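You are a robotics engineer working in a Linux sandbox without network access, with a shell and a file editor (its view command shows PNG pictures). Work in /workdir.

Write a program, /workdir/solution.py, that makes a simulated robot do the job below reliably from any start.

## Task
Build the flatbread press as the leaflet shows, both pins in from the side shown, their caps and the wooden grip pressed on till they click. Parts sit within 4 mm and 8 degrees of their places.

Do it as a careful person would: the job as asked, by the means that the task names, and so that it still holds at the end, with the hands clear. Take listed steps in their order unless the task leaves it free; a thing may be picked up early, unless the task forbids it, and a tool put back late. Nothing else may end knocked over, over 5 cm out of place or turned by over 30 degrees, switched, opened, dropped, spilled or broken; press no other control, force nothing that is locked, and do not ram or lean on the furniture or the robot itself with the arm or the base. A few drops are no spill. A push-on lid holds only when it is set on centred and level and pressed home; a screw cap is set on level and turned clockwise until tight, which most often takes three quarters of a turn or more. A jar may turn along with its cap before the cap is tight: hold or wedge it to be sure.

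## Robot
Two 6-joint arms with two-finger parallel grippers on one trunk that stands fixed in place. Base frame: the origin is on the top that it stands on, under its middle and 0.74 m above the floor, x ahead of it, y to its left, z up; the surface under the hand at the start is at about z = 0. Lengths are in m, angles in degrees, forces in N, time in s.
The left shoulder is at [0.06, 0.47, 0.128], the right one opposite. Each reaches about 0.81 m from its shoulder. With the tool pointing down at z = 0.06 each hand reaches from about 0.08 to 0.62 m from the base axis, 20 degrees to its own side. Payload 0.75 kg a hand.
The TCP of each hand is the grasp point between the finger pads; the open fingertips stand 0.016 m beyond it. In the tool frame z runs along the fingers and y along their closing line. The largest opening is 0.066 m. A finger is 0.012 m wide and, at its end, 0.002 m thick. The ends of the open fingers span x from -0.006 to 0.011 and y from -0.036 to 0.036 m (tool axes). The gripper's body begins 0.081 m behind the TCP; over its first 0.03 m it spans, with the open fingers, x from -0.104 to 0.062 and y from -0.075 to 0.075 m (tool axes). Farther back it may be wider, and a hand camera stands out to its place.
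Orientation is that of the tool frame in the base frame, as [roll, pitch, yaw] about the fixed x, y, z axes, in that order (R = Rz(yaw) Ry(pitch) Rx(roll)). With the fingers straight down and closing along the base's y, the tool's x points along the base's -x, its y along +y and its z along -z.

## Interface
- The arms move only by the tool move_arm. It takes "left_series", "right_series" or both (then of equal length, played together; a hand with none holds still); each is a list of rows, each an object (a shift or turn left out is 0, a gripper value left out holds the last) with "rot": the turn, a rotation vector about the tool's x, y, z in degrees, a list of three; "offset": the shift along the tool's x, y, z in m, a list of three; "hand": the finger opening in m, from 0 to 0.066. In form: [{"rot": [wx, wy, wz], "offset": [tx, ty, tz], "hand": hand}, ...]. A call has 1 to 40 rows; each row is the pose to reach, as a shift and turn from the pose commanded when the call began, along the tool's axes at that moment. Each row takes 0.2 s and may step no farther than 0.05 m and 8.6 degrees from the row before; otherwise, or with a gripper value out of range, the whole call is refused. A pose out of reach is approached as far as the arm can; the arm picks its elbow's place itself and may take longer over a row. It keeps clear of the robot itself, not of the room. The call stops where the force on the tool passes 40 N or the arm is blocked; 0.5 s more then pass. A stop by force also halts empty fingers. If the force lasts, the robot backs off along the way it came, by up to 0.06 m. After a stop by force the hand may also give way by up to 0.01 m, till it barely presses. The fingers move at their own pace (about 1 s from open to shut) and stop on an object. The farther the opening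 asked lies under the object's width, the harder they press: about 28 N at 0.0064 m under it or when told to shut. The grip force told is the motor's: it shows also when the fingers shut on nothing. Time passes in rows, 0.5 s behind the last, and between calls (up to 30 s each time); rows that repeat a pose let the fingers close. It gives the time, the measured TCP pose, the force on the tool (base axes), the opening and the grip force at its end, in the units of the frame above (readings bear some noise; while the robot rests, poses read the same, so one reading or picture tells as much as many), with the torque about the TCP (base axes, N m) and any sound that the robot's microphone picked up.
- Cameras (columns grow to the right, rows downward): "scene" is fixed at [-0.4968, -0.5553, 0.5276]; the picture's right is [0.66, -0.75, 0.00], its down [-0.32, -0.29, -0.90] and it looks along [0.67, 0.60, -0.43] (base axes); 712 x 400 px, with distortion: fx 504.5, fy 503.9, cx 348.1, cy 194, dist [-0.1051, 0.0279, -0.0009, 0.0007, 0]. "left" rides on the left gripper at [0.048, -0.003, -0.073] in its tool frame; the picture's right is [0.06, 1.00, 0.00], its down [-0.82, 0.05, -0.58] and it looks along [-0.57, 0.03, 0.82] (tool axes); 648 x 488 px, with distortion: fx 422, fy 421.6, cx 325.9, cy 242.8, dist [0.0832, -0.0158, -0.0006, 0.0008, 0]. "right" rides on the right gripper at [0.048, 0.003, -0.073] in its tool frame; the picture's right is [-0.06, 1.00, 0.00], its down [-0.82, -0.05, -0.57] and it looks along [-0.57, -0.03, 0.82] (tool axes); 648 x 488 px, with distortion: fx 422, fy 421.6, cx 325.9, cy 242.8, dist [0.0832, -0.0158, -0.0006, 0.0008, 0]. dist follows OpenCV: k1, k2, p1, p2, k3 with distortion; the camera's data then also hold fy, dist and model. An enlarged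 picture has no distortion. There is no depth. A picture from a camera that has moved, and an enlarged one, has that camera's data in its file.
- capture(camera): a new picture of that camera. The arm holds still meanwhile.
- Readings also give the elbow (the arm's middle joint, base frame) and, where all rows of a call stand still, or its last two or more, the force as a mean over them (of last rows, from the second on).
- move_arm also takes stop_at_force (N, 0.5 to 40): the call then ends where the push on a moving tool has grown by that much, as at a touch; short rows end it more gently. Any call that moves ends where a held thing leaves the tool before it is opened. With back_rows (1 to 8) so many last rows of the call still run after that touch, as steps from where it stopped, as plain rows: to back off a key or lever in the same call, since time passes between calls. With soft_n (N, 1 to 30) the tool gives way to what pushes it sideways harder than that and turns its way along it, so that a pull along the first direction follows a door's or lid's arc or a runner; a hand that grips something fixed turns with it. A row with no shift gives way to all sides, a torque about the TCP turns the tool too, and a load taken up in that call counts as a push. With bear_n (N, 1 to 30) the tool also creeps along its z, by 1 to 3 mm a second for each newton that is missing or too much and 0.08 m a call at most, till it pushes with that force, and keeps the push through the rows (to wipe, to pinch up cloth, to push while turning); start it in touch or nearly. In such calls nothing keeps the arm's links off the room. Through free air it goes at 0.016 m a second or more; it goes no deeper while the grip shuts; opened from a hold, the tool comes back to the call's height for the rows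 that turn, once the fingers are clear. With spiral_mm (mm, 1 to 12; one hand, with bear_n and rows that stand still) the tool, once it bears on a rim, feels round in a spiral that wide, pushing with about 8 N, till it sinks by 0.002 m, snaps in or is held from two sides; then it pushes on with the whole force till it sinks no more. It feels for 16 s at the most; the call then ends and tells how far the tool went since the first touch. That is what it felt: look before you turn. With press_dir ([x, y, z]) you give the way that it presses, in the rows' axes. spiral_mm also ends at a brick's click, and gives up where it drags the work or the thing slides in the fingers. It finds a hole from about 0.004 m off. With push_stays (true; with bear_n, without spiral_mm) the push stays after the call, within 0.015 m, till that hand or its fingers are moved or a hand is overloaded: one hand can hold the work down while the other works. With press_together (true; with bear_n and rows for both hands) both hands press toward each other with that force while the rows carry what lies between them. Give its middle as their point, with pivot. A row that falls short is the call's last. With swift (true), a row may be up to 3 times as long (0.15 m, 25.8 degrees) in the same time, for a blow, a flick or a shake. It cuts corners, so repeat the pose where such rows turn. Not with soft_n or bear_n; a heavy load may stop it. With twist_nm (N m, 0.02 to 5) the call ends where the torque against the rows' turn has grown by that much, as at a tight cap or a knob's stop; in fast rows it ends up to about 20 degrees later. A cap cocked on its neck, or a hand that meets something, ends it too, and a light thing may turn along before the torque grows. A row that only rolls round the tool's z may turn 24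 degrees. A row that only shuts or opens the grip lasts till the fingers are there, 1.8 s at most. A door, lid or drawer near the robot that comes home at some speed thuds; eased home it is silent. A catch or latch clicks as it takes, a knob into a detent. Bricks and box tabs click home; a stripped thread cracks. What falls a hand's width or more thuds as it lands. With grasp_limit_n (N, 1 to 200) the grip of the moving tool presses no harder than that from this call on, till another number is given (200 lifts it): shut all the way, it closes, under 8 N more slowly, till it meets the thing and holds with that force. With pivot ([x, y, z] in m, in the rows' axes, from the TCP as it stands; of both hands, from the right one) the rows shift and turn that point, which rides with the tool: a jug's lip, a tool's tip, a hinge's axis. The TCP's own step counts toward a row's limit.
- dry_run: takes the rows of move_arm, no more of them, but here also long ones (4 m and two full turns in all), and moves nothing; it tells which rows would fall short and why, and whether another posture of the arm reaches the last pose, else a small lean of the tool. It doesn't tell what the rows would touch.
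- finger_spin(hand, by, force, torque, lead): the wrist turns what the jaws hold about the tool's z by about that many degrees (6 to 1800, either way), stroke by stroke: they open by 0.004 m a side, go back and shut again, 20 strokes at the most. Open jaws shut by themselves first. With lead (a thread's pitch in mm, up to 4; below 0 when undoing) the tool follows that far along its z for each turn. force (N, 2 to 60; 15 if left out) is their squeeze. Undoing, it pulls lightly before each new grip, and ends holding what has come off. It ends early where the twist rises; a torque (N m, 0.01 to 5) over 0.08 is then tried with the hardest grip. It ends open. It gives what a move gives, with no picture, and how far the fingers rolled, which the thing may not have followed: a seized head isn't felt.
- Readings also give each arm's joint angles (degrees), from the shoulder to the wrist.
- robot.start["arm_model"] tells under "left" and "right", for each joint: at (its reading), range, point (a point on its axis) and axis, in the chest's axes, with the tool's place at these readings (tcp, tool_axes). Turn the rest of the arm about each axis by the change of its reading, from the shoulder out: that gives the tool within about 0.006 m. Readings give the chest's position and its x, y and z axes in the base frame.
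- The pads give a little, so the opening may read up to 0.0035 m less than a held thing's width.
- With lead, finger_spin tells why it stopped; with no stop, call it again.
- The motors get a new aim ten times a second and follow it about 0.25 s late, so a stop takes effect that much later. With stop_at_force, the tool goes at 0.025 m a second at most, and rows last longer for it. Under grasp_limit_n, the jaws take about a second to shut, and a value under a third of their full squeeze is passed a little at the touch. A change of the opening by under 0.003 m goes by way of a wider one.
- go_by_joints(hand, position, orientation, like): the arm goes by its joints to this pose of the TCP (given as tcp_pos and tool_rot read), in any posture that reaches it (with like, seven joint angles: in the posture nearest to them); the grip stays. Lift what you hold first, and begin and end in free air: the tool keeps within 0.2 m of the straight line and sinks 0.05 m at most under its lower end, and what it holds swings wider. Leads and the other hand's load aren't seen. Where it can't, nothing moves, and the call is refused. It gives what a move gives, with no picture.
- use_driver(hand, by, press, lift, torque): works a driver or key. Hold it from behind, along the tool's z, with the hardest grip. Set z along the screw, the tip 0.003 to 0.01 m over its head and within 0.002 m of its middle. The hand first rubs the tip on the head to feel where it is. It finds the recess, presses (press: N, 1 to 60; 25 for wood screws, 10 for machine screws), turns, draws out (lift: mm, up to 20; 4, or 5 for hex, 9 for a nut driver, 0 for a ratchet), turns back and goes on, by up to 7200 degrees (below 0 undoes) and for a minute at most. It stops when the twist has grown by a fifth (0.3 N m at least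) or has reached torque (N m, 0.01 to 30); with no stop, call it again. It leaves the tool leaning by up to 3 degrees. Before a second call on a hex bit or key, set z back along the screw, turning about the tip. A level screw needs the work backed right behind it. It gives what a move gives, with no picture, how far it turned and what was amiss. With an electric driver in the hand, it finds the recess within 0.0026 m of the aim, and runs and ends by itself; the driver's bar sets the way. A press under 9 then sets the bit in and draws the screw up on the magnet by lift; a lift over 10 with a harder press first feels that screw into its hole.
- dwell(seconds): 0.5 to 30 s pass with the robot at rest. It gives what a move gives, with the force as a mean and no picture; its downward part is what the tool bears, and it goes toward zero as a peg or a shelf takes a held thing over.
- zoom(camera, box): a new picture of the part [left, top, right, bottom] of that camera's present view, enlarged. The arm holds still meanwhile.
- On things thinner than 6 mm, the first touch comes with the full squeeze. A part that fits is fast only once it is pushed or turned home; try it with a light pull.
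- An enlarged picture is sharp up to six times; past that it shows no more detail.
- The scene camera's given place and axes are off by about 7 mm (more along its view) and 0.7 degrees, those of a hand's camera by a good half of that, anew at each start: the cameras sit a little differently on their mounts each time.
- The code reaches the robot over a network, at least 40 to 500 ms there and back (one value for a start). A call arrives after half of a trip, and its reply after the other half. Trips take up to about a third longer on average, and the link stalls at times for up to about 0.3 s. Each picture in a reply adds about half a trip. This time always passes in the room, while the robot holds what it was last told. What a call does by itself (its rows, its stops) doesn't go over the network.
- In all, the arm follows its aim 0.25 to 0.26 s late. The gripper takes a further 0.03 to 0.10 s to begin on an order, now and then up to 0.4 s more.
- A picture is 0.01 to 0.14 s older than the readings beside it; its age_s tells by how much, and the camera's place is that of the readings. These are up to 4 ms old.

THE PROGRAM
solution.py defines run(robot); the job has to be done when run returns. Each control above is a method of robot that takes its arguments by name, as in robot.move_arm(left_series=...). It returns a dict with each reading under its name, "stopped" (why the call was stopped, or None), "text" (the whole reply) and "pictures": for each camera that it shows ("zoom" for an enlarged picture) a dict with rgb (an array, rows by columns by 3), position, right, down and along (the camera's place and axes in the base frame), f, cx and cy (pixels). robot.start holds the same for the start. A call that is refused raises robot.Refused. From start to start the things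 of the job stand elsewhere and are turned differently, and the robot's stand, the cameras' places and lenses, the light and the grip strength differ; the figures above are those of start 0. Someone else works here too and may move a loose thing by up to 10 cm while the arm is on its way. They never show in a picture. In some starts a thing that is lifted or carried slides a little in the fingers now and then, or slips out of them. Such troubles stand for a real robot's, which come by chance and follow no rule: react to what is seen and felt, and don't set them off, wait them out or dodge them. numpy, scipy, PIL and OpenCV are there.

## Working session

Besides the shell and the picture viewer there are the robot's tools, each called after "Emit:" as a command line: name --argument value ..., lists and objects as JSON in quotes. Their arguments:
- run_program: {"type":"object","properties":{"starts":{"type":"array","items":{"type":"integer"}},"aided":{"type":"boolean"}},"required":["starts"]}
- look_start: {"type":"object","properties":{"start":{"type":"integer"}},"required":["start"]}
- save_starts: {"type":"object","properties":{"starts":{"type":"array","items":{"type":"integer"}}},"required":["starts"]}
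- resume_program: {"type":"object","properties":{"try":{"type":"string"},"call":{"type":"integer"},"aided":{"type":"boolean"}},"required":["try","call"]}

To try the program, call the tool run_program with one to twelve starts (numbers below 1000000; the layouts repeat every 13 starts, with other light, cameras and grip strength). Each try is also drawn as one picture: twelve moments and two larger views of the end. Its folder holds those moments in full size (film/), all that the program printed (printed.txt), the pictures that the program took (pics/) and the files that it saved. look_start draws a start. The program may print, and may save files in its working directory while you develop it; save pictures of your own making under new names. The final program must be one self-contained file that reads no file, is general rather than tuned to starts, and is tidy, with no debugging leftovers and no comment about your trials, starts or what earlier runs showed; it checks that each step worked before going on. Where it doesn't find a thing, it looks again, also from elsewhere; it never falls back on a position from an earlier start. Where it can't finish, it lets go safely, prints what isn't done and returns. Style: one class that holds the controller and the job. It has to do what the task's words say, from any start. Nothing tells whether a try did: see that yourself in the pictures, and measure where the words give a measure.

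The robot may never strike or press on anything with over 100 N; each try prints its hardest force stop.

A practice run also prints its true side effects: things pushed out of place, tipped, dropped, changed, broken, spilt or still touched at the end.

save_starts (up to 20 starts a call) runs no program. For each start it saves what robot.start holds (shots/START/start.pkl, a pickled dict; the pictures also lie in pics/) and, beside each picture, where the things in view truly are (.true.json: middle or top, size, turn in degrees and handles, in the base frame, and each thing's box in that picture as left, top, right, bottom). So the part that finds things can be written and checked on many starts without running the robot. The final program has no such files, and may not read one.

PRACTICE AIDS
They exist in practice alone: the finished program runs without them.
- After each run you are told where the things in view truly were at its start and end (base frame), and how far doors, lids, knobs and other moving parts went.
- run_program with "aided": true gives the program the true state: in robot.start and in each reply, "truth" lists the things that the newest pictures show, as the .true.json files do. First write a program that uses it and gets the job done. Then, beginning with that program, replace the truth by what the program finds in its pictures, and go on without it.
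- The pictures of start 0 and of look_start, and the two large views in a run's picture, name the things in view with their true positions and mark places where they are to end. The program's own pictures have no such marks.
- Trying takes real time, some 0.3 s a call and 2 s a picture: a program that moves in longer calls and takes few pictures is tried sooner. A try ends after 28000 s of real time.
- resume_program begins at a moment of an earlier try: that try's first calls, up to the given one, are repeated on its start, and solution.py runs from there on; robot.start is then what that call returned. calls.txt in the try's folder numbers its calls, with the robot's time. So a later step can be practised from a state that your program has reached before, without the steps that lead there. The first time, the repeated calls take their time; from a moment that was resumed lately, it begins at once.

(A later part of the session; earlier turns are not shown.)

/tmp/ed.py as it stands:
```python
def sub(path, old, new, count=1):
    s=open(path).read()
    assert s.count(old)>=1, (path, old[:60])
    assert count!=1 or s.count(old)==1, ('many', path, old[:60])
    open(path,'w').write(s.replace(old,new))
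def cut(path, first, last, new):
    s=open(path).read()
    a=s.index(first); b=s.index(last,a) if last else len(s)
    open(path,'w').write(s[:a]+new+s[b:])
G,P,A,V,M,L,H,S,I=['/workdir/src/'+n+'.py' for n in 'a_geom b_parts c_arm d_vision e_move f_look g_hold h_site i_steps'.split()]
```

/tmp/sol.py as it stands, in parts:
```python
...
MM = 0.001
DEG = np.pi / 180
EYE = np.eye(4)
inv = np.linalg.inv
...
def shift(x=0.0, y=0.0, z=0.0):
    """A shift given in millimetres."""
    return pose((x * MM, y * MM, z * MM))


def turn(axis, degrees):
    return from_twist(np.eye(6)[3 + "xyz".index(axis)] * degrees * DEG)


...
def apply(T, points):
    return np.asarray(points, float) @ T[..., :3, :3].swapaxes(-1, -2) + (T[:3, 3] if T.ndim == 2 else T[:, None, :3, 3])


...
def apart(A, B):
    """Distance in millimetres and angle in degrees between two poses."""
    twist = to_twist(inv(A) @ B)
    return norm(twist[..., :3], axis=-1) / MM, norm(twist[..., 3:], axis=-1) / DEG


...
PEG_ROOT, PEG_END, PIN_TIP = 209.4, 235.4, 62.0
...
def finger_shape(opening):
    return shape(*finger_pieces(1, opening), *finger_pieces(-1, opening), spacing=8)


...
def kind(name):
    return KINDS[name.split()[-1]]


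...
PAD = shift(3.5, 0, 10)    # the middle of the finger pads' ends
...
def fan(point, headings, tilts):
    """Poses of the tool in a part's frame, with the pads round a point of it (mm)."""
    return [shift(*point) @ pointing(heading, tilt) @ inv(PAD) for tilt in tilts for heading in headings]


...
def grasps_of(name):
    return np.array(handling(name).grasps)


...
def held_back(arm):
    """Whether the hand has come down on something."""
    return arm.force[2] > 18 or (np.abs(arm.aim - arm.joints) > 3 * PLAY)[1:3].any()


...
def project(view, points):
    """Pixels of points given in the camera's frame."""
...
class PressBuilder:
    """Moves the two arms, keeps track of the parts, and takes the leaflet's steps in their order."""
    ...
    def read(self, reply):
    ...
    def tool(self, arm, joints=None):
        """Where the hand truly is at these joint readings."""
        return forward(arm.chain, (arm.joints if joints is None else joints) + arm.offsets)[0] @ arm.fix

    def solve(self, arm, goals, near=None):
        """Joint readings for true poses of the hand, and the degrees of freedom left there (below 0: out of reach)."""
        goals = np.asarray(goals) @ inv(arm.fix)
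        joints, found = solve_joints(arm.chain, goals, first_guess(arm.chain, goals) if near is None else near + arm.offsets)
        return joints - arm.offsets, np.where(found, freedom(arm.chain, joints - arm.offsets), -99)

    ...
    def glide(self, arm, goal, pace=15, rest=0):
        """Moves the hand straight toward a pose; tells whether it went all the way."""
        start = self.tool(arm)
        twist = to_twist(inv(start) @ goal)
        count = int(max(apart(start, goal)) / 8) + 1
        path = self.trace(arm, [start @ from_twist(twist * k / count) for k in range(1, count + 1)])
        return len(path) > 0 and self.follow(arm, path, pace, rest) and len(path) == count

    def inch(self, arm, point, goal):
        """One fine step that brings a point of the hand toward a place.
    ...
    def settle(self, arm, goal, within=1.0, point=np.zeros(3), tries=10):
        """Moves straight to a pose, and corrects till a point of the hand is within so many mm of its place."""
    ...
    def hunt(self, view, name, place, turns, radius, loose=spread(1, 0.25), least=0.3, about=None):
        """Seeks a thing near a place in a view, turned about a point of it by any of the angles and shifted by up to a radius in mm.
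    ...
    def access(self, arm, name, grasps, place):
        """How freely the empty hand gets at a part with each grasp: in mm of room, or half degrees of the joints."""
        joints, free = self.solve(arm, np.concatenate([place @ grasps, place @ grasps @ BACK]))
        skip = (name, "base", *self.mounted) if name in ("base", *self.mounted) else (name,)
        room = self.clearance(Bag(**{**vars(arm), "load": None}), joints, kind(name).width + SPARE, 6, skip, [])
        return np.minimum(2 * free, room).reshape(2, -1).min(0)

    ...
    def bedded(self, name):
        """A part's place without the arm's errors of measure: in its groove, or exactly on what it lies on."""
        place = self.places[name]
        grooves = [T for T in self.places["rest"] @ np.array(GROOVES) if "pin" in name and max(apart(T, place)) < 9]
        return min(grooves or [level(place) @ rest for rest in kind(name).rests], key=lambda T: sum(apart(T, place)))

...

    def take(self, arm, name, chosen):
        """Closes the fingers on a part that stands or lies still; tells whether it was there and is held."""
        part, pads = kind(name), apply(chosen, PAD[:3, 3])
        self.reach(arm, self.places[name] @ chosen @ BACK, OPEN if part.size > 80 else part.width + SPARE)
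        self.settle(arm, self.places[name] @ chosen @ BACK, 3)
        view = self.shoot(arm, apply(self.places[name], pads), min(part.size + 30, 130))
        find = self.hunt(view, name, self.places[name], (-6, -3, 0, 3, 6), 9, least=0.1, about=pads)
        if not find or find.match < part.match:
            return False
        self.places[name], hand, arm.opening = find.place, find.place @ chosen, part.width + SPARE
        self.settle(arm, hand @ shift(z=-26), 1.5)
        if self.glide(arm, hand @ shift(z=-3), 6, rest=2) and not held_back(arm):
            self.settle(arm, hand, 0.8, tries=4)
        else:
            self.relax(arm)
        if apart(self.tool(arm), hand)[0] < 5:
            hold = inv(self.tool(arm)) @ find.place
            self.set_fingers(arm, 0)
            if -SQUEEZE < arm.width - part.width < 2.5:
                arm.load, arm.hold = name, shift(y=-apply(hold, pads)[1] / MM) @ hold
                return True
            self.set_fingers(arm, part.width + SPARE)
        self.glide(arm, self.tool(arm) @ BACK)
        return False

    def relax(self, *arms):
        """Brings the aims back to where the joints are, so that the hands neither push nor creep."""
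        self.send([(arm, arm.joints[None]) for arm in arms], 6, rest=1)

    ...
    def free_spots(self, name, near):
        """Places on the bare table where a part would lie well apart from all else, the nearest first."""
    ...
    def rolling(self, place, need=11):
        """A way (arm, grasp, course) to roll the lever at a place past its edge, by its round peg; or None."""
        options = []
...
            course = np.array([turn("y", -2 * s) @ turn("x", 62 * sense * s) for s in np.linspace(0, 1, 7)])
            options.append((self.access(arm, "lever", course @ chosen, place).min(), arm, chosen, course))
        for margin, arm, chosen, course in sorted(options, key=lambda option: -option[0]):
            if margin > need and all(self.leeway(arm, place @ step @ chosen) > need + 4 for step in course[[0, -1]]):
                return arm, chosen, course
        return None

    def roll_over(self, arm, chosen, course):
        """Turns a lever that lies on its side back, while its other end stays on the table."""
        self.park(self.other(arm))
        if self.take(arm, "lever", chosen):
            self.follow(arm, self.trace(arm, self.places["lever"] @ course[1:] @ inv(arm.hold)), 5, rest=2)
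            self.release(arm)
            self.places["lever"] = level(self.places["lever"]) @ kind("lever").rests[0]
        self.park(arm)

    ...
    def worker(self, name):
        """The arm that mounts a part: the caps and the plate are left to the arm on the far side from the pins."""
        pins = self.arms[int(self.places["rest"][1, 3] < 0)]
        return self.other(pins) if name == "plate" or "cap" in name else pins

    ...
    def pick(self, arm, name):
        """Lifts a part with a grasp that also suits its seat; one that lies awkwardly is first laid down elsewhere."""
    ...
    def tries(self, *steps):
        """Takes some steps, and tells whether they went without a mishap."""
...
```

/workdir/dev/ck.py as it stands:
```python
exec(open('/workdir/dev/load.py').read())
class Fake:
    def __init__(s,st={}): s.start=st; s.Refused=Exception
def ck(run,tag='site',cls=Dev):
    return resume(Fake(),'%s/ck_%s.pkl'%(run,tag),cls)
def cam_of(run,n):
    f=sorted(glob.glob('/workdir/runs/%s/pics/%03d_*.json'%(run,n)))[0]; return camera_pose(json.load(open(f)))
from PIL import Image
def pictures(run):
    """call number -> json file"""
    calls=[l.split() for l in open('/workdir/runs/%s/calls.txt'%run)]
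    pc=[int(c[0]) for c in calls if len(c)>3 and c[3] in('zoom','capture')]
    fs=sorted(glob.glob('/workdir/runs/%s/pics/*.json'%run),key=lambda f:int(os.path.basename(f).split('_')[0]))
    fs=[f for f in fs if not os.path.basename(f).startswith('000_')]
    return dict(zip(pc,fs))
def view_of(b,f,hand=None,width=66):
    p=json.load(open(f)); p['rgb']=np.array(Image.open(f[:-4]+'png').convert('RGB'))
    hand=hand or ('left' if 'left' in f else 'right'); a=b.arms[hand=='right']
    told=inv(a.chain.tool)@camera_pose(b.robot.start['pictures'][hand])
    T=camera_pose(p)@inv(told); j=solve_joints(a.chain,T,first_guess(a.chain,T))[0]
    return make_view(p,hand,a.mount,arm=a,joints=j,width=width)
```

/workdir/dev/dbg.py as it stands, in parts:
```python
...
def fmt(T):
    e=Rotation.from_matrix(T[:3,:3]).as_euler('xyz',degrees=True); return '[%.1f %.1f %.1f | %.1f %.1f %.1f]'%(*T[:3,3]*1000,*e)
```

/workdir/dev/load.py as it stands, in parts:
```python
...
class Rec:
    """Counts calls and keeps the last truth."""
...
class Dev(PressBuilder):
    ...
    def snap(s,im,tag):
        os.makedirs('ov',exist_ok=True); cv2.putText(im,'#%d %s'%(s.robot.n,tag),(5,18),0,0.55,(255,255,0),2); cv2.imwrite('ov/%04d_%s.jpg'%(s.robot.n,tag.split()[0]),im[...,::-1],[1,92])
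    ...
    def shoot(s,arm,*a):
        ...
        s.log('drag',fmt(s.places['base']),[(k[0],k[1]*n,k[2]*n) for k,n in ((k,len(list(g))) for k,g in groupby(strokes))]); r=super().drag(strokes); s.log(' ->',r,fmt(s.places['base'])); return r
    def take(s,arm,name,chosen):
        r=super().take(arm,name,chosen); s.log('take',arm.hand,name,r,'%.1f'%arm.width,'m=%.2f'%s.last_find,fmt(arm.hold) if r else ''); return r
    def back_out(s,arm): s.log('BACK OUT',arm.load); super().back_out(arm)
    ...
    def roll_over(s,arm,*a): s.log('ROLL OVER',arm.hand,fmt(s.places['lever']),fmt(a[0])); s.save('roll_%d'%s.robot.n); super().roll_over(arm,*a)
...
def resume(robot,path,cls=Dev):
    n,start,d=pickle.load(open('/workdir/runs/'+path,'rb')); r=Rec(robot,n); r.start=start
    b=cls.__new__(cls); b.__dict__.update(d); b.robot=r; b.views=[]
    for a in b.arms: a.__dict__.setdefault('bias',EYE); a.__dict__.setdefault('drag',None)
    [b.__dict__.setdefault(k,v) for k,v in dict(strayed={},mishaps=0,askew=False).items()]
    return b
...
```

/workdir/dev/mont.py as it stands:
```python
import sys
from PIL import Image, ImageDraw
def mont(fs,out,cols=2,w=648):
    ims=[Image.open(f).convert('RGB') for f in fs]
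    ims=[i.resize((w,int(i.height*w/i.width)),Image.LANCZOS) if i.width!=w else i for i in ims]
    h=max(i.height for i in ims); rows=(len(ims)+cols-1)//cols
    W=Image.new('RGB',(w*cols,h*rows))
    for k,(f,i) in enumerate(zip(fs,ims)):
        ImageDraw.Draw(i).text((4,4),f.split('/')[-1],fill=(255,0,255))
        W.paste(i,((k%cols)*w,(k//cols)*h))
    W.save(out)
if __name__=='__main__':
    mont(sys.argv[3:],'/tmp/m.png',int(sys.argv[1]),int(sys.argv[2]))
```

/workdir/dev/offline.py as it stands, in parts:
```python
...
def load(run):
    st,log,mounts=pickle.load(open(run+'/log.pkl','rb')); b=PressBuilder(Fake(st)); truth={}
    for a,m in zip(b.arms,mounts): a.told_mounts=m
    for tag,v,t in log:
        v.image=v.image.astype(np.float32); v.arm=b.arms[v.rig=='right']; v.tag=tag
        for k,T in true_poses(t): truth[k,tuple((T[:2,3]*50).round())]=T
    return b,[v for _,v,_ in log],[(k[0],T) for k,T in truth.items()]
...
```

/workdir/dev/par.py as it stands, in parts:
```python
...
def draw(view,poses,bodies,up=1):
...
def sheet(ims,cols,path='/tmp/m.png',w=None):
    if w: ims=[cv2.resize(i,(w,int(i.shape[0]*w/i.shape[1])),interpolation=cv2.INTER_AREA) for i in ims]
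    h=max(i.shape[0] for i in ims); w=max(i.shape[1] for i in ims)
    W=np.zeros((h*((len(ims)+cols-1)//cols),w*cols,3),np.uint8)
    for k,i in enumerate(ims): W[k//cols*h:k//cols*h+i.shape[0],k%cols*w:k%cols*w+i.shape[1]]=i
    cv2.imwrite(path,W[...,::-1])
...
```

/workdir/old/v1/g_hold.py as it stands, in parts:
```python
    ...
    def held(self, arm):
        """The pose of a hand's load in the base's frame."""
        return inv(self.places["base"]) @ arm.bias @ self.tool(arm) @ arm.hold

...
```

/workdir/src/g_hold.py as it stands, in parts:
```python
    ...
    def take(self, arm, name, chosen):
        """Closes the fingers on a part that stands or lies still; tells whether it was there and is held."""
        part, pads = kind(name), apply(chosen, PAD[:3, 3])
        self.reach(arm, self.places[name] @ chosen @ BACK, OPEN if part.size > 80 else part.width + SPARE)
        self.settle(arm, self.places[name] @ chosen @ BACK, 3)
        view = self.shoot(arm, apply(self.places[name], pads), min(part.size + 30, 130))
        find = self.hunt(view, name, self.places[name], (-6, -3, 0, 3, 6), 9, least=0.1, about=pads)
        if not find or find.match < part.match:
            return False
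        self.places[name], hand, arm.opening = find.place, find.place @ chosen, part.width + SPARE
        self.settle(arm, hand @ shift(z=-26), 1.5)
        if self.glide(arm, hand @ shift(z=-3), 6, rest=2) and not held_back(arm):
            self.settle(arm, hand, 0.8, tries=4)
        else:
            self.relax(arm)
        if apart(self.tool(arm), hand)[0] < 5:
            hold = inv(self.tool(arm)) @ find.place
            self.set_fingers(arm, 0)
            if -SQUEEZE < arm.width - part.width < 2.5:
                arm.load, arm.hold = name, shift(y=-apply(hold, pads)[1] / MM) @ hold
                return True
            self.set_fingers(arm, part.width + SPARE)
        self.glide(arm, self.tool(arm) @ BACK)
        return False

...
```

```bash
cd /workdir && cat > /tmp/e4.py <<'E'
exec(open('/tmp/ed.py').read())
sub(H,'''    def take(self, arm, name, chosen):
        """Closes the fingers on a part that stands or lies still; tells whether it was there and is held."""
''','''    def take(self, arm, name, chosen, wary=3):
        """Closes the fingers on a part that stands or lies still, feeling their way over the last mm; tells whether it is held."""
''')
sub(H,'''        if self.glide(arm, hand @ shift(z=-3), 6, rest=2) and not held_back(arm):
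            self.settle(arm, hand, 0.8, tries=4)
        else:
            self.relax(arm)
        if apart(self.tool(arm), hand)[0] < 5:
''','''        free = self.glide(arm, hand @ shift(z=-wary), 6, rest=2) and not held_back(arm)
        for short in np.arange(wary - 1.5, 1, -1.5):
            free = free and self.inch(arm, np.zeros(3), apply(hand, (0, 0, -short * MM))) and not held_back(arm)
        if free:
            self.settle(arm, hand, 0.8, tries=4)
        else:
            self.relax(arm)
        if apart(self.tool(arm), hand)[0] < wary + 2:
''')
sub(H,'''        for arm, sense, grasp in product(self.arms, (1, -1), fan((0, 0, 3.5), (0, 180), [0])):
            chosen = shift((PEG_ROOT + PEG_END) / 2) @ turn("x", -17 * sense) @ grasp
''','''        for arm, sense in product(self.arms, (1, -1)):
            chosen = turn("x", -17 * sense) @ fan((PEG_END - 12, 0, 4.5), [180], [0])[0]
''')
sub(H,'''if self.take(arm, "lever", chosen):''','''if self.take(arm, "lever", chosen, 8):''')
D='/workdir/dev/load.py'
sub(D,'''def take(s,arm,name,chosen):
        r=super().take(arm,name,chosen);''','''def take(s,arm,name,*a):
        r=super().take(arm,name,*a);''')
E
python3 /tmp/e4.py && python3 dev/make.py /tmp/sol.py && cat > /tmp/t2.py <<'E'
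exec(open('/workdir/dev/ck.py').read())
class B(PressBuilder):
    def leeway(s,arm,hand):
        return 24 if s.solve(arm,hand)[0][2]<150*DEG else 0
def one(run):
    cks=sorted(glob.glob('/workdir/runs/%s/ck_lever_*.pkl'%run))
    if not cks: return
    b=ck(run,os.path.basename(cks[0])[3:-4],B); P=b.bedded('lever'); a=b.worker('lever')
    r=bool(b.rolling(P,4))
    del b.places['lever']; spots=b.free_spots('lever',P); t=time.time(); good=[]
    for k,s in enumerate(spots):
        if b.access(a,'lever',grasps_of('lever')[:1],s)[0]>10 and b.rolling(s): good.append(k)
        if len(good)>3: break
    return run,r,len(spots),good,'%.1fs'%(time.time()-t)
from multiprocessing import Pool
for r in Pool(2).map(one,[os.path.basename(r) for r in sorted(glob.glob('/workdir/runs/04[15]_start*'))]): print(r)
E
python3 /tmp/t2.py
```

```text
unused: ['_', '__init__', 'run']
undefined: ['trouble']
1967 lines; longest 143
('041_start40', True, 364, [3, 4, 16, 20], '1.7s')
('041_start41', False, 288, [14, 18, 22, 28], '3.1s')
('041_start42', False, 432, [2, 10, 15, 25], '2.4s')
('041_start43', False, 201, [10, 11, 12, 43], '2.5s')
('041_start44', False, 198, [2, 3, 31], '2.8s')
('041_start45', False, 349, [6, 10, 17, 21], '1.6s')
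('041_start46', False, 266, [13, 25, 56, 75], '4.1s')
('041_start47', False, 312, [2, 7, 19, 77], '5.9s')
('041_start48', True, 372, [0, 2, 4, 5], '0.4s')
('041_start49', False, 286, [4, 12, 13, 16], '1.8s')
('041_start50', False, 177, [17], '3.3s')
('041_start51', False, 97, [10], '2.0s')
('045_start64', False, 216, [6, 8, 13], '3.0s')
None
('045_start66', True, 379, [3, 4, 16, 20], '2.2s')
('045_start67', False, 290, [15, 20, 24, 31], '3.4s')
('045_start68', False, 323, [2, 9, 15, 24], '1.9s')
None
None
('045_start71', False, 340, [6, 10, 16, 21], '1.6s')
```

```bash
cd /workdir && python3 - <<'E'
exec(open('/workdir/dev/ck.py').read())
ims=[]
for run,n0,hand in (('048_start47',177,'left'),('048_start46',139,'right')):
    b=ck(run,'roll_%d'%n0,PressBuilder); pics=pictures(run); n=min(k for k in pics if k>n0); v=view_of(b,pics[n],hand)
    fd=b.hunt(v,'lever',b.bedded('lever'),(-6,-3,0,3,6),9,least=0.1,about=np.array([0.222,0,0]))
    c=project(v,apply(inv(v.mount)@fd.seen,(0.212,0,0))).astype(int)*5
    for bodies in ([],v.bodies):
        v.bodies=bodies; im=draw(v,{v.rig:EYE,'lever':fd.seen},5); y=max(0,c[1]-400); ims.append(im[y:y+800,c[0]-190:c[0]+190])
sheet(ims,4)
E
```

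```text
(no output)
```

View /tmp/m.png

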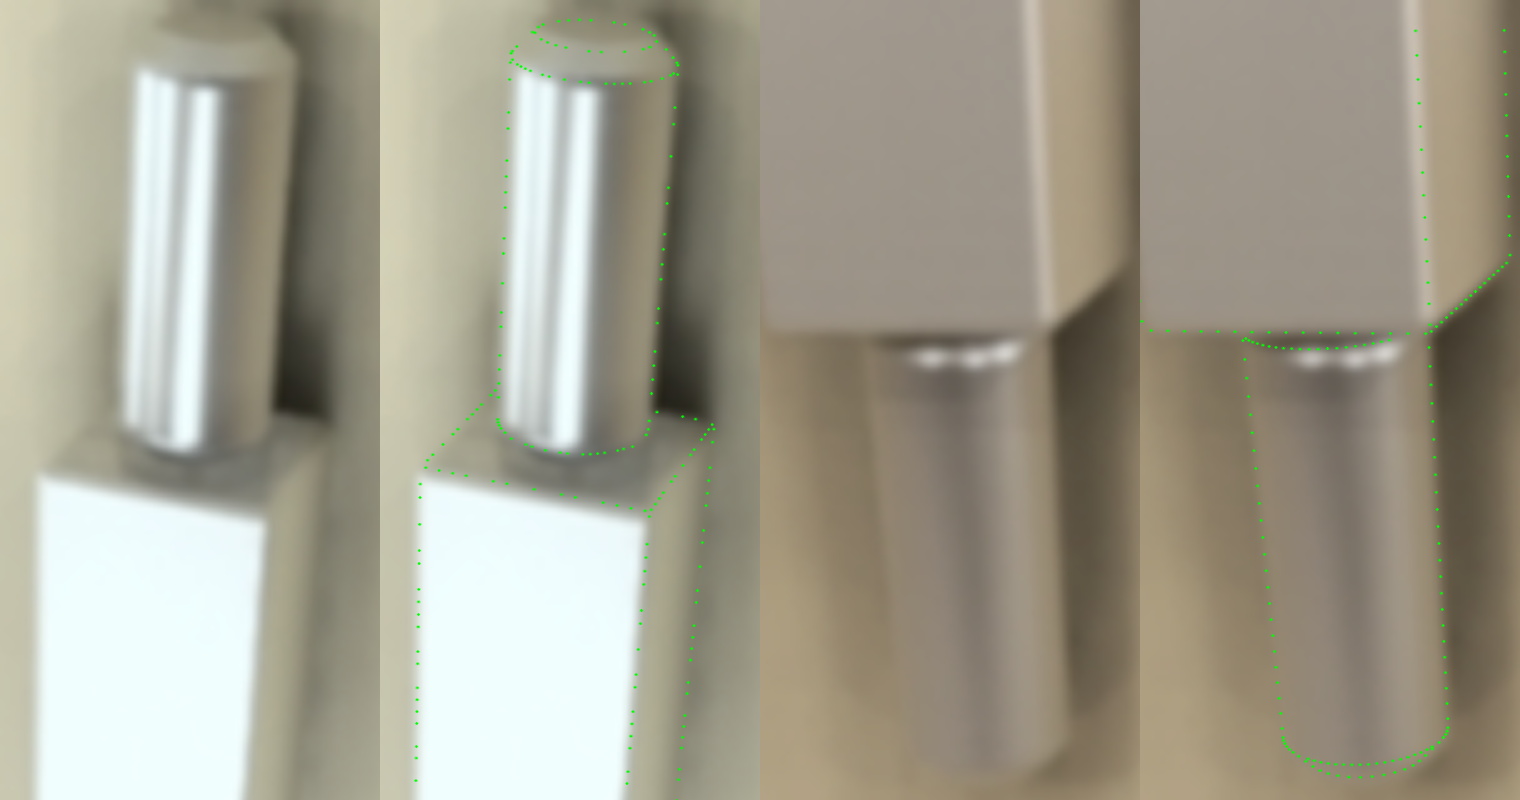

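```bash
cd /workdir && cat > /tmp/e5.py <<'E'
exec(open('/tmp/ed.py').read())
sub(H,'''    def take(self, arm, name, chosen, wary=3):
        """Closes the fingers on a part that stands or lies still, feeling their way over the last mm; tells whether it is held."""
        part, pads = kind(name), apply(chosen, PAD[:3, 3])
''','''    def take(self, arm, name, chosen, thin=False):
        """Closes the fingers on a part that stands or lies still; tells whether it was there and is held.

        Where it is thin, pictures show it less surely, and the fingers feel their way down to the table.
        """
        part, pads, steps = kind(name), apply(chosen, PAD[:3, 3]), np.arange(9 if thin else 3, 1 if thin else 2, -1.5)
''')
sub(H,'''find.match < part.match:''','''find.match < part.match - 0.1 * thin:''')
sub(H,'''hand @ shift(z=-wary), 6, rest=2) and not held_back(arm)
        for short in np.arange(wary - 1.5, 1, -1.5):
''','''hand @ shift(z=-steps[0]), 6, rest=2) and not held_back(arm)
        for short in steps[1:]:
''')
sub(H,'''< wary + 2:''','''< steps[0] + 2:''')
sub(H,'''np.arange(9 if thin else 3, 1 if thin else 2, -1.5)''','''np.arange(9, 1, -1.5) if thin else [3]''')
sub(H,'''        for arm, sense in product(self.arms, (1, -1)):
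            chosen = turn("x", -17 * sense) @ fan((PEG_END - 12, 0, 4.5), [180], [0])[0]
''','''        for arm, sense, grasp in product(self.arms, (1, -1), fan((PEG_END - 12, 0, 4), (180, 0), [0])):
            chosen = turn("x", -17 * sense) @ grasp
''')
sub(H,'''chosen, 8):''','''chosen, True):''')
E
python3 /tmp/e5.py && python3 dev/make.py /tmp/sol.py && sed -n '/def take/,/def relax/p' src/g_hold.py && cat > solution.py <<'E'
exec(open('/workdir/dev/load.py').read())
class Tip(Dev):
    """Takes the lever as tipped once, so that it gets rolled on its side and must be rolled back."""
    lie=True
    def log(s,*a):
        if hasattr(s,'go'): super().log(*a)
    def leeway(s,*a): return PressBuilder.leeway(s,*a)
    def inspect(s,arm,name):
        r=super().inspect(arm,name)
        if name=='lever':
            if r: s.lie=False
            return r or s.lie
        return r
def run(robot):
    b=Tip(Rec(robot))
    if b.tries(b.calibrate,b.survey,b.find_parts,b.set_base):
        b.go=1; arm=b.worker('lever'); b.log('START',fmt(b.places['lever']))
        b.tries(lambda: b.pick(arm,'lever')) or b.tries(b.let_go,lambda: b.pick(arm,'lever'))
        b.log('END',arm.load,'was tipped',not b.lie)
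E
```

```text
unused: ['_', '__init__', 'run']
undefined: ['trouble']
1970 lines; longest 143
    def take(self, arm, name, chosen, thin=False):
        """Closes the fingers on a part that stands or lies still; tells whether it was there and is held.

        Where it is thin, pictures show it less surely, and the fingers feel their way down to the table.
        """
        part, pads, steps = kind(name), apply(chosen, PAD[:3, 3]), np.arange(9, 1, -1.5) if thin else [3]
        self.reach(arm, self.places[name] @ chosen @ BACK, OPEN if part.size > 80 else part.width + SPARE)
        self.settle(arm, self.places[name] @ chosen @ BACK, 3)
        view = self.shoot(arm, apply(self.places[name], pads), min(part.size + 30, 130))
        find = self.hunt(view, name, self.places[name], (-6, -3, 0, 3, 6), 9, least=0.1, about=pads)
        if not find or find.match < part.match - 0.1 * thin:
            return False
        self.places[name], hand, arm.opening = find.place, find.place @ chosen, part.width + SPARE
        self.settle(arm, hand @ shift(z=-26), 1.5)
        free = self.glide(arm, hand @ shift(z=-steps[0]), 6, rest=2) and not held_back(arm)
        for short in steps[1:]:
            free = free and self.inch(arm, np.zeros(3), apply(hand, (0, 0, -short * MM))) and not held_back(arm)
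        if free:
            self.settle(arm, hand, 0.8, tries=4)
        else:
            self.relax(arm)
        if apart(self.tool(arm), hand)[0] < steps[0] + 2:
            hold = inv(self.tool(arm)) @ find.place
            self.set_fingers(arm, 0)
            if -SQUEEZE < arm.width - part.width < 2.5:
                arm.load, arm.hold = name, shift(y=-apply(hold, pads)[1] / MM) @ hold
                return True
            self.set_fingers(arm, part.width + SPARE)
        self.glide(arm, self.tool(arm) @ BACK)
        return False

    def relax(self, *arms):
```

Emit:
run_program --starts '[41,47,50,44]'

```text
start 41: the program crashed; ended at 244 s after 113 calls; force stops 0; side effects: none; picture: runs/049_start41/film.png
truly, at the start (base frame, m): press base middle [0.194, -0.005, 0.033], turned 87.0 degrees; press plate middle [0.123, -0.289, 0.013], turned -104.0 degrees; press lever middle [0.127, 0.145, 0.008], turned 97.0 degrees; hinge pin middle [0.242, 0.326, 0.016], turned 180.0 degrees; hinge pin middle [0.178, 0.326, 0.016], turned 180.0 degrees; wooden grip middle [-0.041, 0.261, 0.012], turned 124.0 degrees; pin cap middle [0.262, -0.176, 0.01], turned -166.0 degrees; pin cap middle [0.324, -0.174, 0.01], turned -159.0 degrees
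truly, at the end (base frame, m): press base middle [0.24, -0.009, 0.033], turned 28.0 degrees; press plate middle [0.123, -0.289, 0.013], turned -104.0 degrees; press lever middle [0.127, 0.158, 0.008], turned 42.0 degrees; hinge pin middle [0.242, 0.326, 0.016], turned 180.0 degrees; hinge pin middle [0.178, 0.326, 0.016], turned 180.0 degrees; wooden grip middle [-0.041, 0.261, 0.012], turned 124.0 degrees; pin cap middle [0.262, -0.176, 0.01], turned -166.0 degrees; pin cap middle [0.324, -0.174, 0.01], turned -159.0 degrees
#94 START [246.7 154.5 7.6 | 0.0 -0.0 -173.5]
#97 grasp lever [245.9 156.0 7.1 | -0.0 0.1 -173.2] [100.5 0.0 13.5 | 180.0 0.0 -0.0] margin 22
#109 take left lever True 15.7 m=1.00 [-100.6 -0.3 13.1 | -179.6 -0.3 0.2]
#110 PUT DOWN lever
   #111 stopped: stopped in row 3 (left hand): the held thing left the tool; the commanded pose is now the measured one
Trouble: the lever slipped out of the fingers.
#111 LET GO [None, None]
Traceback (most recent call last):
  File "solution.py", line 18, in run
    b.tries(lambda: b.pick(arm,'lever')) or b.tries(b.let_go,lambda: b.pick(arm,'lever'))
                                            ~~~~~~~^^^^^^^^^^^^^^^^^^^^^^^^^^^^^^^^^^^^^^
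  File "all", line 1952, in tries
  File "solution.py", line 18, in <lambda>
    b.tries(lambda: b.pick(arm,'lever')) or b.tries(b.let_go,lambda: b.pick(arm,'lever'))
                                                                     ~~~~~~^^^^^^^^^^^^^
  File "all", line 1657, in pick
  File "solution.py", line 9, in inspect
    r=super().inspect(arm,name)
  File "<string>", line 96, in inspect
KeyError: 'lever'

start 47: the program crashed; ended at 607 s after 318 calls; force stops 0; side effects: none; picture: runs/049_start47/film.png
truly, at the start (base frame, m): press base middle [0.2, -0.006, 0.033], turned 110.0 degrees; press plate middle [0.055, -0.269, 0.013], turned -47.0 degrees; press lever middle [0.127, 0.234, 0.008], turned 85.0 degrees; hinge pin middle [0.242, 0.326, 0.016], turned 180.0 degrees; hinge pin middle [0.178, 0.326, 0.016], turned 180.0 degrees; wooden grip middle [0.038, 0.32, 0.012], turned 117.0 degrees; pin cap middle [0.209, -0.199, 0.01], turned 158.0 degrees; pin cap middle [0.278, -0.253, 0.01], turned -155.0 degrees
truly, at the end (base frame, m): press base middle [0.241, 0.065, 0.033], turned 144.0 degrees; press plate middle [0.055, -0.269, 0.013], turned -47.0 degrees; press lever middle [0.138, 0.242, 0.01], turned -90.0 degrees; hinge pin middle [0.242, 0.326, 0.016], turned 180.0 degrees; hinge pin middle [0.178, 0.326, 0.016], turned 180.0 degrees; wooden grip middle [0.038, 0.32, 0.012], turned 117.0 degrees; pin cap middle [0.209, -0.199, 0.01], turned 158.0 degrees; pin cap middle [0.278, -0.253, 0.01], turned -155.0 degrees
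   #74 stopped: stopped in row 18 (left hand): the arm was blocked; the commanded pose is now the measured one
#133 START [237.8 225.0 8.4 | 0.4 0.0 175.6]
#137 grasp lever [238.4 224.0 8.6 | 0.4 -0.0 175.5] [100.5 0.0 13.5 | 180.0 0.0 -0.0] margin 22
#153 take left lever True 15.4 m=1.00 [-101.1 -0.0 12.8 | 179.3 0.2 0.0]
#154 PUT DOWN lever
#166  at [240.3 239.1 9.2 | -0.0 -0.0 179.9]
#171 inspect lever moved 5 mm 0 deg False
#172 ROLL OVER left [236.1 240.4 8.2 | 0.0 -0.0 179.7] [219.9 -4.1 13.4 | -163.0 0.0 0.0]
#190 take left lever True 9.0 m=0.62 [-220.3 -0.8 12.2 | 161.7 -0.8 0.2]
#197 inspect lever moved 8 mm 2 deg True
#199 grasp lever [234.2 230.0 8.3 | 0.0 -0.1 178.4] [100.5 0.0 13.5 | 180.0 0.0 -0.0] margin 22
#211 take left lever True 15.6 m=0.93 [-100.9 -0.8 12.6 | -179.1 -0.4 0.4]
#212 PUT DOWN lever
#224  at [240.7 239.6 8.7 | -0.8 -0.5 180.0]
#229 inspect lever moved 10 mm 1 deg True
#230 ROLL OVER left [250.2 241.3 8.3 | 0.1 -0.1 180.0] [219.9 -4.1 13.4 | -163.0 0.0 0.0]
#247 take left lever True 8.9 m=0.61 [-220.3 -2.6 16.9 | 163.1 0.5 0.7]
#254 SEARCH lever [0.139 0.238 0.   ]
#268  found lever [249.1 243.7 8.1 | -0.0 -0.0 -179.3]
#270 SEARCH lever [0.139 0.242 0.   ]
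Trouble: the lever is not found.
#316 LET GO [None, None]
Traceback (most recent call last):
  File "solution.py", line 18, in run
    b.tries(lambda: b.pick(arm,'lever')) or b.tries(b.let_go,lambda: b.pick(arm,'lever'))
                                            ~~~~~~~^^^^^^^^^^^^^^^^^^^^^^^^^^^^^^^^^^^^^^
  File "all", line 1952, in tries
  File "solution.py", line 18, in <lambda>
    b.tries(lambda: b.pick(arm,'lever')) or b.tries(b.let_go,lambda: b.pick(arm,'lever'))
                                                                     ~~~~~~^^^^^^^^^^^^^
  File "all", line 1657, in pick
  File "solution.py", line 9, in inspect
    r=super().inspect(arm,name)
  File "<string>", line 96, in inspect
KeyError: 'lever'

start 50: the program ran to its end; ended at 376 s after 207 calls; force stops 1, the hardest at 52 N; side effects: pr lever is still touched; picture: runs/049_start50/film.png
truly, at the start (base frame, m): press base middle [0.191, 0.037, 0.033], turned 0.0 degrees; press plate middle [0.04, -0.286, 0.013], turned -41.0 degrees; press lever middle [0.051, 0.212, 0.008], turned 97.0 degrees; hinge pin middle [0.192, 0.326, 0.016], turned 180.0 degrees; hinge pin middle [0.128, 0.326, 0.016], turned 180.0 degrees; wooden grip middle [-0.039, 0.307, 0.012], turned 110.0 degrees; pin cap middle [0.195, -0.11, 0.01], turned 148.0 degrees; pin cap middle [0.254, -0.201, 0.01], turned -164.0 degrees
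truly, at the end (base frame, m): press base middle [0.197, 0.074, 0.033], turned 9.0 degrees; press plate middle [0.04, -0.286, 0.013], turned -41.0 degrees; press lever middle [0.137, 0.223, 0.053], turned -92.0 degrees; hinge pin middle [0.192, 0.326, 0.016], turned 180.0 degrees; hinge pin middle [0.128, 0.326, 0.016], turned 180.0 degrees; wooden grip middle [-0.039, 0.307, 0.012], turned 110.0 degrees; pin cap middle [0.195, -0.11, 0.01], turned 148.0 degrees; pin cap middle [0.254, -0.201, 0.01], turned -164.0 degrees; leaflet middle [-0.222, 0.138, 0.133], turned 91.0 degrees
#78 START [162.5 224.0 7.3 | 0.5 0.5 -172.4]
#84 grasp lever [162.4 225.5 7.0 | 0.5 0.5 -171.9] [100.5 0.0 13.5 | 180.0 0.0 -0.0] margin 22
#93 take left lever True 15.3 m=1.00 [-100.3 -0.5 13.9 | -179.6 0.0 0.3]
#94 PUT DOWN lever
#109  at [240.3 240.5 8.3 | 0.5 0.2 179.3]
#114 inspect lever moved 5 mm 1 deg False
#115 ROLL OVER left [236.0 239.3 7.0 | -0.0 0.6 179.5] [219.9 -4.1 13.4 | -163.0 0.0 0.0]
   #129 stopped: stopped in row 3 (left hand): the force on the tool passed its limit at 52 N (the readings are from after the stop); the commanded pose is now the measured one
#131 take left lever True 8.9 m=0.70 [-220.2 -0.1 22.4 | 162.9 0.7 0.0]
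#138 inspect lever moved 16 mm 1 deg True
#140 grasp lever [234.3 221.1 6.6 | -0.1 0.4 177.4] [102.3 0.0 14.0 | 180.0 10.0 -0.0] margin 22
#153 take left lever True 15.5 m=0.95 [-98.1 0.2 32.4 | 179.8 10.1 -0.1]
#154 PUT DOWN lever
#166  at [239.9 239.7 7.9 | -0.6 -0.2 179.5]
#171 inspect lever moved 10 mm 1 deg True
#172 ROLL OVER left [249.6 238.9 6.6 | -0.1 0.5 -179.7] [219.9 -4.1 13.4 | -163.0 0.0 0.0]
#186 take left lever True 9.0 m=0.68 [-219.6 0.2 21.7 | 163.1 0.7 -0.0]
#193 inspect lever moved 13 mm 1 deg False
#195 grasp lever [249.6 221.6 7.0 | 0.0 0.5 179.1] [100.5 0.0 13.5 | 180.0 0.0 -0.0] margin 15
#206 take left lever True 15.6 m=1.00 [-100.7 0.1 12.4 | -179.7 -0.4 -0.0]
#207 END lever was tipped True

start 44: the program ran to its end; ended at 492 s after 245 calls; force stops 0; side effects: pr lever is still touched; picture: runs/049_start44/film.png
truly, at the start (base frame, m): press base middle [0.168, 0.075, 0.033], turned 91.0 degrees; press plate middle [0.287, 0.388, 0.013], turned 170.0 degrees; press lever middle [0.105, -0.185, 0.008], turned -98.0 degrees; hinge pin middle [0.058, -0.276, 0.016], turned 0.0 degrees; hinge pin middle [0.122, -0.276, 0.016], turned 0.0 degrees; wooden grip middle [0.243, -0.287, 0.012], turned -80.0 degrees; pin cap middle [0.114, 0.236, 0.01], turned -4.0 degrees; pin cap middle [0.143, 0.306, 0.01], turned -18.0 degrees; leaflet middle [0.433, -0.067, 0.133], turned -88.0 degrees
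truly, at the end (base frame, m): press base middle [0.191, 0.029, 0.033], turned 179.0 degrees; press plate middle [0.287, 0.388, 0.013], turned 170.0 degrees; press lever middle [0.177, -0.15, 0.052], turned 82.0 degrees; hinge pin middle [0.058, -0.276, 0.016], turned 0.0 degrees; hinge pin middle [0.122, -0.276, 0.016], turned 0.0 degrees; wooden grip middle [0.243, -0.287, 0.012], turned -80.0 degrees; pin cap middle [0.114, 0.236, 0.01], turned -4.0 degrees; pin cap middle [0.143, 0.306, 0.01], turned -18.0 degrees; leaflet middle [0.433, -0.067, 0.133], turned -88.0 degrees
#150 START [-3.8 -168.2 8.0 | -0.0 0.0 -8.9]
#154 grasp lever [-4.4 -167.9 8.3 | 0.0 -0.1 -8.5] [100.5 0.0 13.5 | 180.0 0.0 -0.0] margin 22
#164 take right lever True 15.5 m=1.00 [-100.5 0.2 13.0 | -179.9 0.1 -0.1]
#165 PUT DOWN lever
#178  at [60.4 -179.2 8.7 | -0.8 0.2 0.2]
#181 inspect lever moved 6 mm 1 deg False
#182 ROLL OVER right [66.1 -180.4 8.1 | 0.0 -0.0 0.2] [219.9 -4.1 13.4 | -163.0 0.0 0.0]
#197 take right lever True 9.3 m=0.62 [-219.8 1.6 17.2 | 162.7 -0.1 -0.4]
#204 inspect lever moved 16 mm 3 deg True
#205 ROLL OVER right [65.0 -158.7 8.0 | -0.0 -0.1 -3.8] [219.9 -4.1 13.4 | -163.0 0.0 0.0]
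#222 take right lever True 9.3 m=0.60 [-220.4 1.5 18.7 | 163.4 0.4 -0.4]
#229 inspect lever moved 14 mm 3 deg False
#230 grasp lever [66.6 -136.7 8.0 | -0.0 -0.0 -7.7] [100.5 0.0 13.5 | 180.0 0.0 -0.0] margin 19
#244 take right lever True 15.7 m=1.00 [-100.6 0.0 13.9 | -179.3 0.2 -0.0]
#245 END lever was tipped True
```

```bash
cd /workdir && cp old/solution_044.py solution.py; R=runs/049_start47; ls $R/ov | tr '\n' ' '; python3 dev/mont.py 3 520 $R/ov/0229_lever.jpg $R/ov/0254_lever.jpg $R/ov/0268_lever.jpg $R/ov/0270_lever.jpg $(ls $R/ov/027[1-9]_lever.jpg | head -2)
```

```text
0066_base.jpg 0086_base.jpg 0093_base.jpg 0110_base.jpg 0115_base.jpg 0132_base.jpg 0135_lever.jpg 0144_lever.jpg 0171_lever.jpg 0177_lever.jpg 0197_lever.jpg 0205_lever.jpg 0229_lever.jpg 0235_lever.jpg 0254_lever.jpg 0256_lever.jpg 0258_lever.jpg 0260_lever.jpg 0262_lever.jpg 0264_lever.jpg 0266_lever.jpg 0268_lever.jpg 0270_lever.jpg 0272_lever.jpg 0274_lever.jpg 0276_lever.jpg 0278_lever.jpg 0280_lever.jpg 0282_lever.jpg 0284_lever.jpg 0286_lever.jpg 0292_lever.jpg 0294_lever.jpg 0296_lever.jpg 0302_lever.jpg 0310_lever.jpg 0316_lever.jpg 
```

View /tmp/m.png

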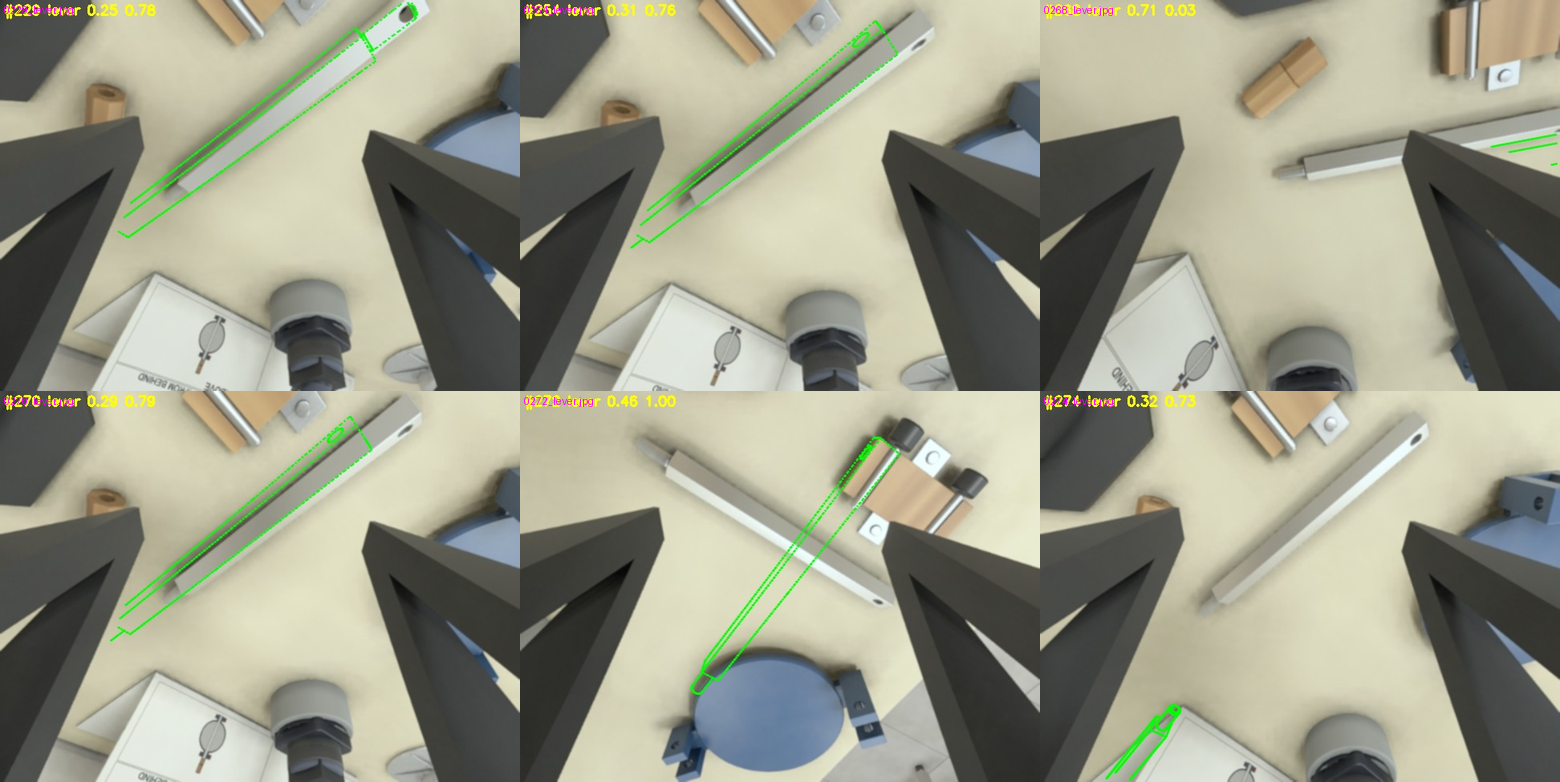

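```bash
cd /workdir && cat > solution.py <<'E'
exec(open('/workdir/dev/load.py').read())
class L(Dev):
    def send(s,aims,*a,**k):
        r=super().send(aims,*a,**k); arm=aims[0][0]
        tips=apply(s.tool(arm),finger_shape(round(arm.width)).skin)[:,2].min()/MM
        s.log('  ',arm.hand,'F',arm.force.round(0),'j',(arm.joints/DEG).round(0),'low tip %.1f w %.1f'%(tips,arm.width),fmt(inv(s.P@shift(222))@s.tool(arm)))
        if arm.load or getattr(s,'had',0):
            s.had=1; v=s.shoot(arm); s.snap(v.image.astype(np.uint8).copy(),'stage')
            s.log([(t['centre'],t['foot_top_z']) for t in s.robot.truth if 'lever' in t['name']])
        return r
def run(robot):
    b=resume(robot,'049_start47/ck_roll_230.pkl',L); b.P=b.places['lever']
    b.tries(lambda: b.roll_over(*b.rolling(b.bedded('lever'),4)))
E
```

```text
(no output)
```

Emit:
resume_program --try "049_start47" --call 230 --aided true

```text
start 47: the program ran to its end; ended at 427 s after 26 calls; force stops 0; side effects: none; picture: runs/050_start47/film.png
truly, at the start (base frame, m): press base middle [0.2, -0.006, 0.033], turned 110.0 degrees; press plate middle [0.055, -0.269, 0.013], turned -47.0 degrees; press lever middle [0.127, 0.234, 0.008], turned 85.0 degrees; hinge pin middle [0.242, 0.326, 0.016], turned 180.0 degrees; hinge pin middle [0.178, 0.326, 0.016], turned 180.0 degrees; wooden grip middle [0.038, 0.32, 0.012], turned 117.0 degrees; pin cap middle [0.209, -0.199, 0.01], turned 158.0 degrees; pin cap middle [0.278, -0.253, 0.01], turned -155.0 degrees
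truly, at the end (base frame, m): press base middle [0.241, 0.065, 0.033], turned 144.0 degrees; press plate middle [0.055, -0.269, 0.013], turned -47.0 degrees; press lever middle [0.137, 0.232, 0.008], turned -92.0 degrees; hinge pin middle [0.242, 0.326, 0.016], turned 180.0 degrees; hinge pin middle [0.178, 0.326, 0.016], turned 180.0 degrees; wooden grip middle [0.038, 0.32, 0.012], turned 117.0 degrees; pin cap middle [0.209, -0.199, 0.01], turned 158.0 degrees; pin cap middle [0.278, -0.253, 0.01], turned -155.0 degrees
0.0 0.0]
#232    right F [ 2. -0. -5.] j [ 24. -23. 118.   2.  83. -34.] low tip 184.6 w 65.9 [-251.4 611.3 191.8 | 179.9 0.3 60.0]
#234    left F [ 2. -5.  2.] j [102. -28. 153. -10.  39. 104.] low tip 33.7 w 66.1 [-6.6 -16.7 50.1 | -163.4 1.1 -0.2]
#235    left F [ 2. -1. -3.] j [102. -29. 153.  -9.  38. 105.] low tip 37.8 w 66.1 [-2.5 -15.1 54.7 | -162.1 0.0 -0.1]
#236    left F [-0. -7.  1.] j [102. -29. 154.  -9.  37. 105.] low tip 34.0 w 66.1 [-2.3 -16.1 51.2 | -161.4 -0.2 0.0]
#238    left F [ 2.  6. -1.] j [102. -23. 154. -10.  32. 105.] low tip 22.5 w 28.9 [-4.5 -9.3 33.6 | -162.9 1.0 -0.9]
#239    left F [ 4.  6. -2.] j [103. -23. 154. -11.  33. 106.] low tip 23.2 w 28.9 [-1.9 -8.2 34.4 | -162.9 1.0 -0.6]
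#240    left F [-3. -1.  5.] j [101. -18. 154. -10.  27. 105.] low tip 7.4 w 28.9 [-3.5 -2.7 18.5 | -162.7 0.5 -0.7]
#241    left F [2. 2. 3.] j [101. -18. 154. -11.  27. 105.] low tip 5.4 w 28.9 [-3.8 -3.3 16.4 | -163.2 0.5 -0.4]
#242    left F [-1. -0.  3.] j [101. -18. 154. -11.  26. 106.] low tip 5.0 w 28.9 [-3.5 -2.1 16.1 | -162.9 0.5 -0.4]
#243    left F [2. 1. 3.] j [101. -17. 154. -11.  26. 105.] low tip 3.2 w 28.9 [-3.5 -1.8 14.3 | -163.1 0.5 -0.5]
#244    left F [1. 4. 4.] j [101. -17. 154. -11.  26. 106.] low tip 1.8 w 29.2 [-3.7 -1.7 12.8 | -163.2 0.6 -0.5]
#245    left F [ 4. 12. 15.] j [102. -17. 154. -12.  26. 107.] low tip 1.8 w 29.5 [-3.7 -1.5 12.9 | -163.1 0.8 -0.2]
#246    left F [ 7. 18. 24.] j [102. -17. 154. -12.  26. 107.] low tip 1.6 w 30.0 [-3.7 -1.3 12.8 | -163.1 0.9 -0.3]
#247    left F [ 3.  3. -0.] j [102. -17. 154. -12.  26. 108.] low tip 1.7 w 29.7 [-3.6 -1.6 12.9 | -163.2 1.1 -0.1]
#248    left F [ 1. -2. -0.] j [102. -17. 154. -12.  26. 108.] low tip 5.3 w 9.0 [-3.1 -0.5 13.5 | -162.8 1.0 -0.1]
#248 take left lever True 9.0 m=0.60 [-219.3 -2.4 19.7 | 163.3 0.7 0.6]
#249    left F [-1.  8.  1.] j [ 96.  24. 111.  -0.  89.  92.] low tip 11.4 w 9.1 [-1.6 17.8 17.2 | 134.9 -0.9 -0.8]
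#250 [([0.137, 0.235, 0.013], [-0.001, 0.026])]
#251    left F [-0.  4.  1.] j [ 96.  24. 111.  -0.  89.  92.] low tip 6.1 w 23.3 [-1.7 17.5 16.9 | 134.7 -0.9 -0.9]
#252 [([0.137, 0.232, 0.008], [0.0, 0.016])]
#253    left F [ 1. 10.  1.] j [ 95.  25. 102.  -1.  97.  92.] low tip 33.9 w 23.3 [-1.8 48.3 44.7 | 134.9 -1.1 -0.9]
#254 [([0.137, 0.232, 0.008], [0.0, 0.016])]
#255    left F [ 5. -4.  4.] j [ 26. -22. 119.  -3.  83. -35.] low tip 182.6 w 23.3 [-247.5 -128.7 190.6 | -179.3 0.4 -59.6]
#256 [([0.137, 0.232, 0.008], [0.0, 0.016])]
```

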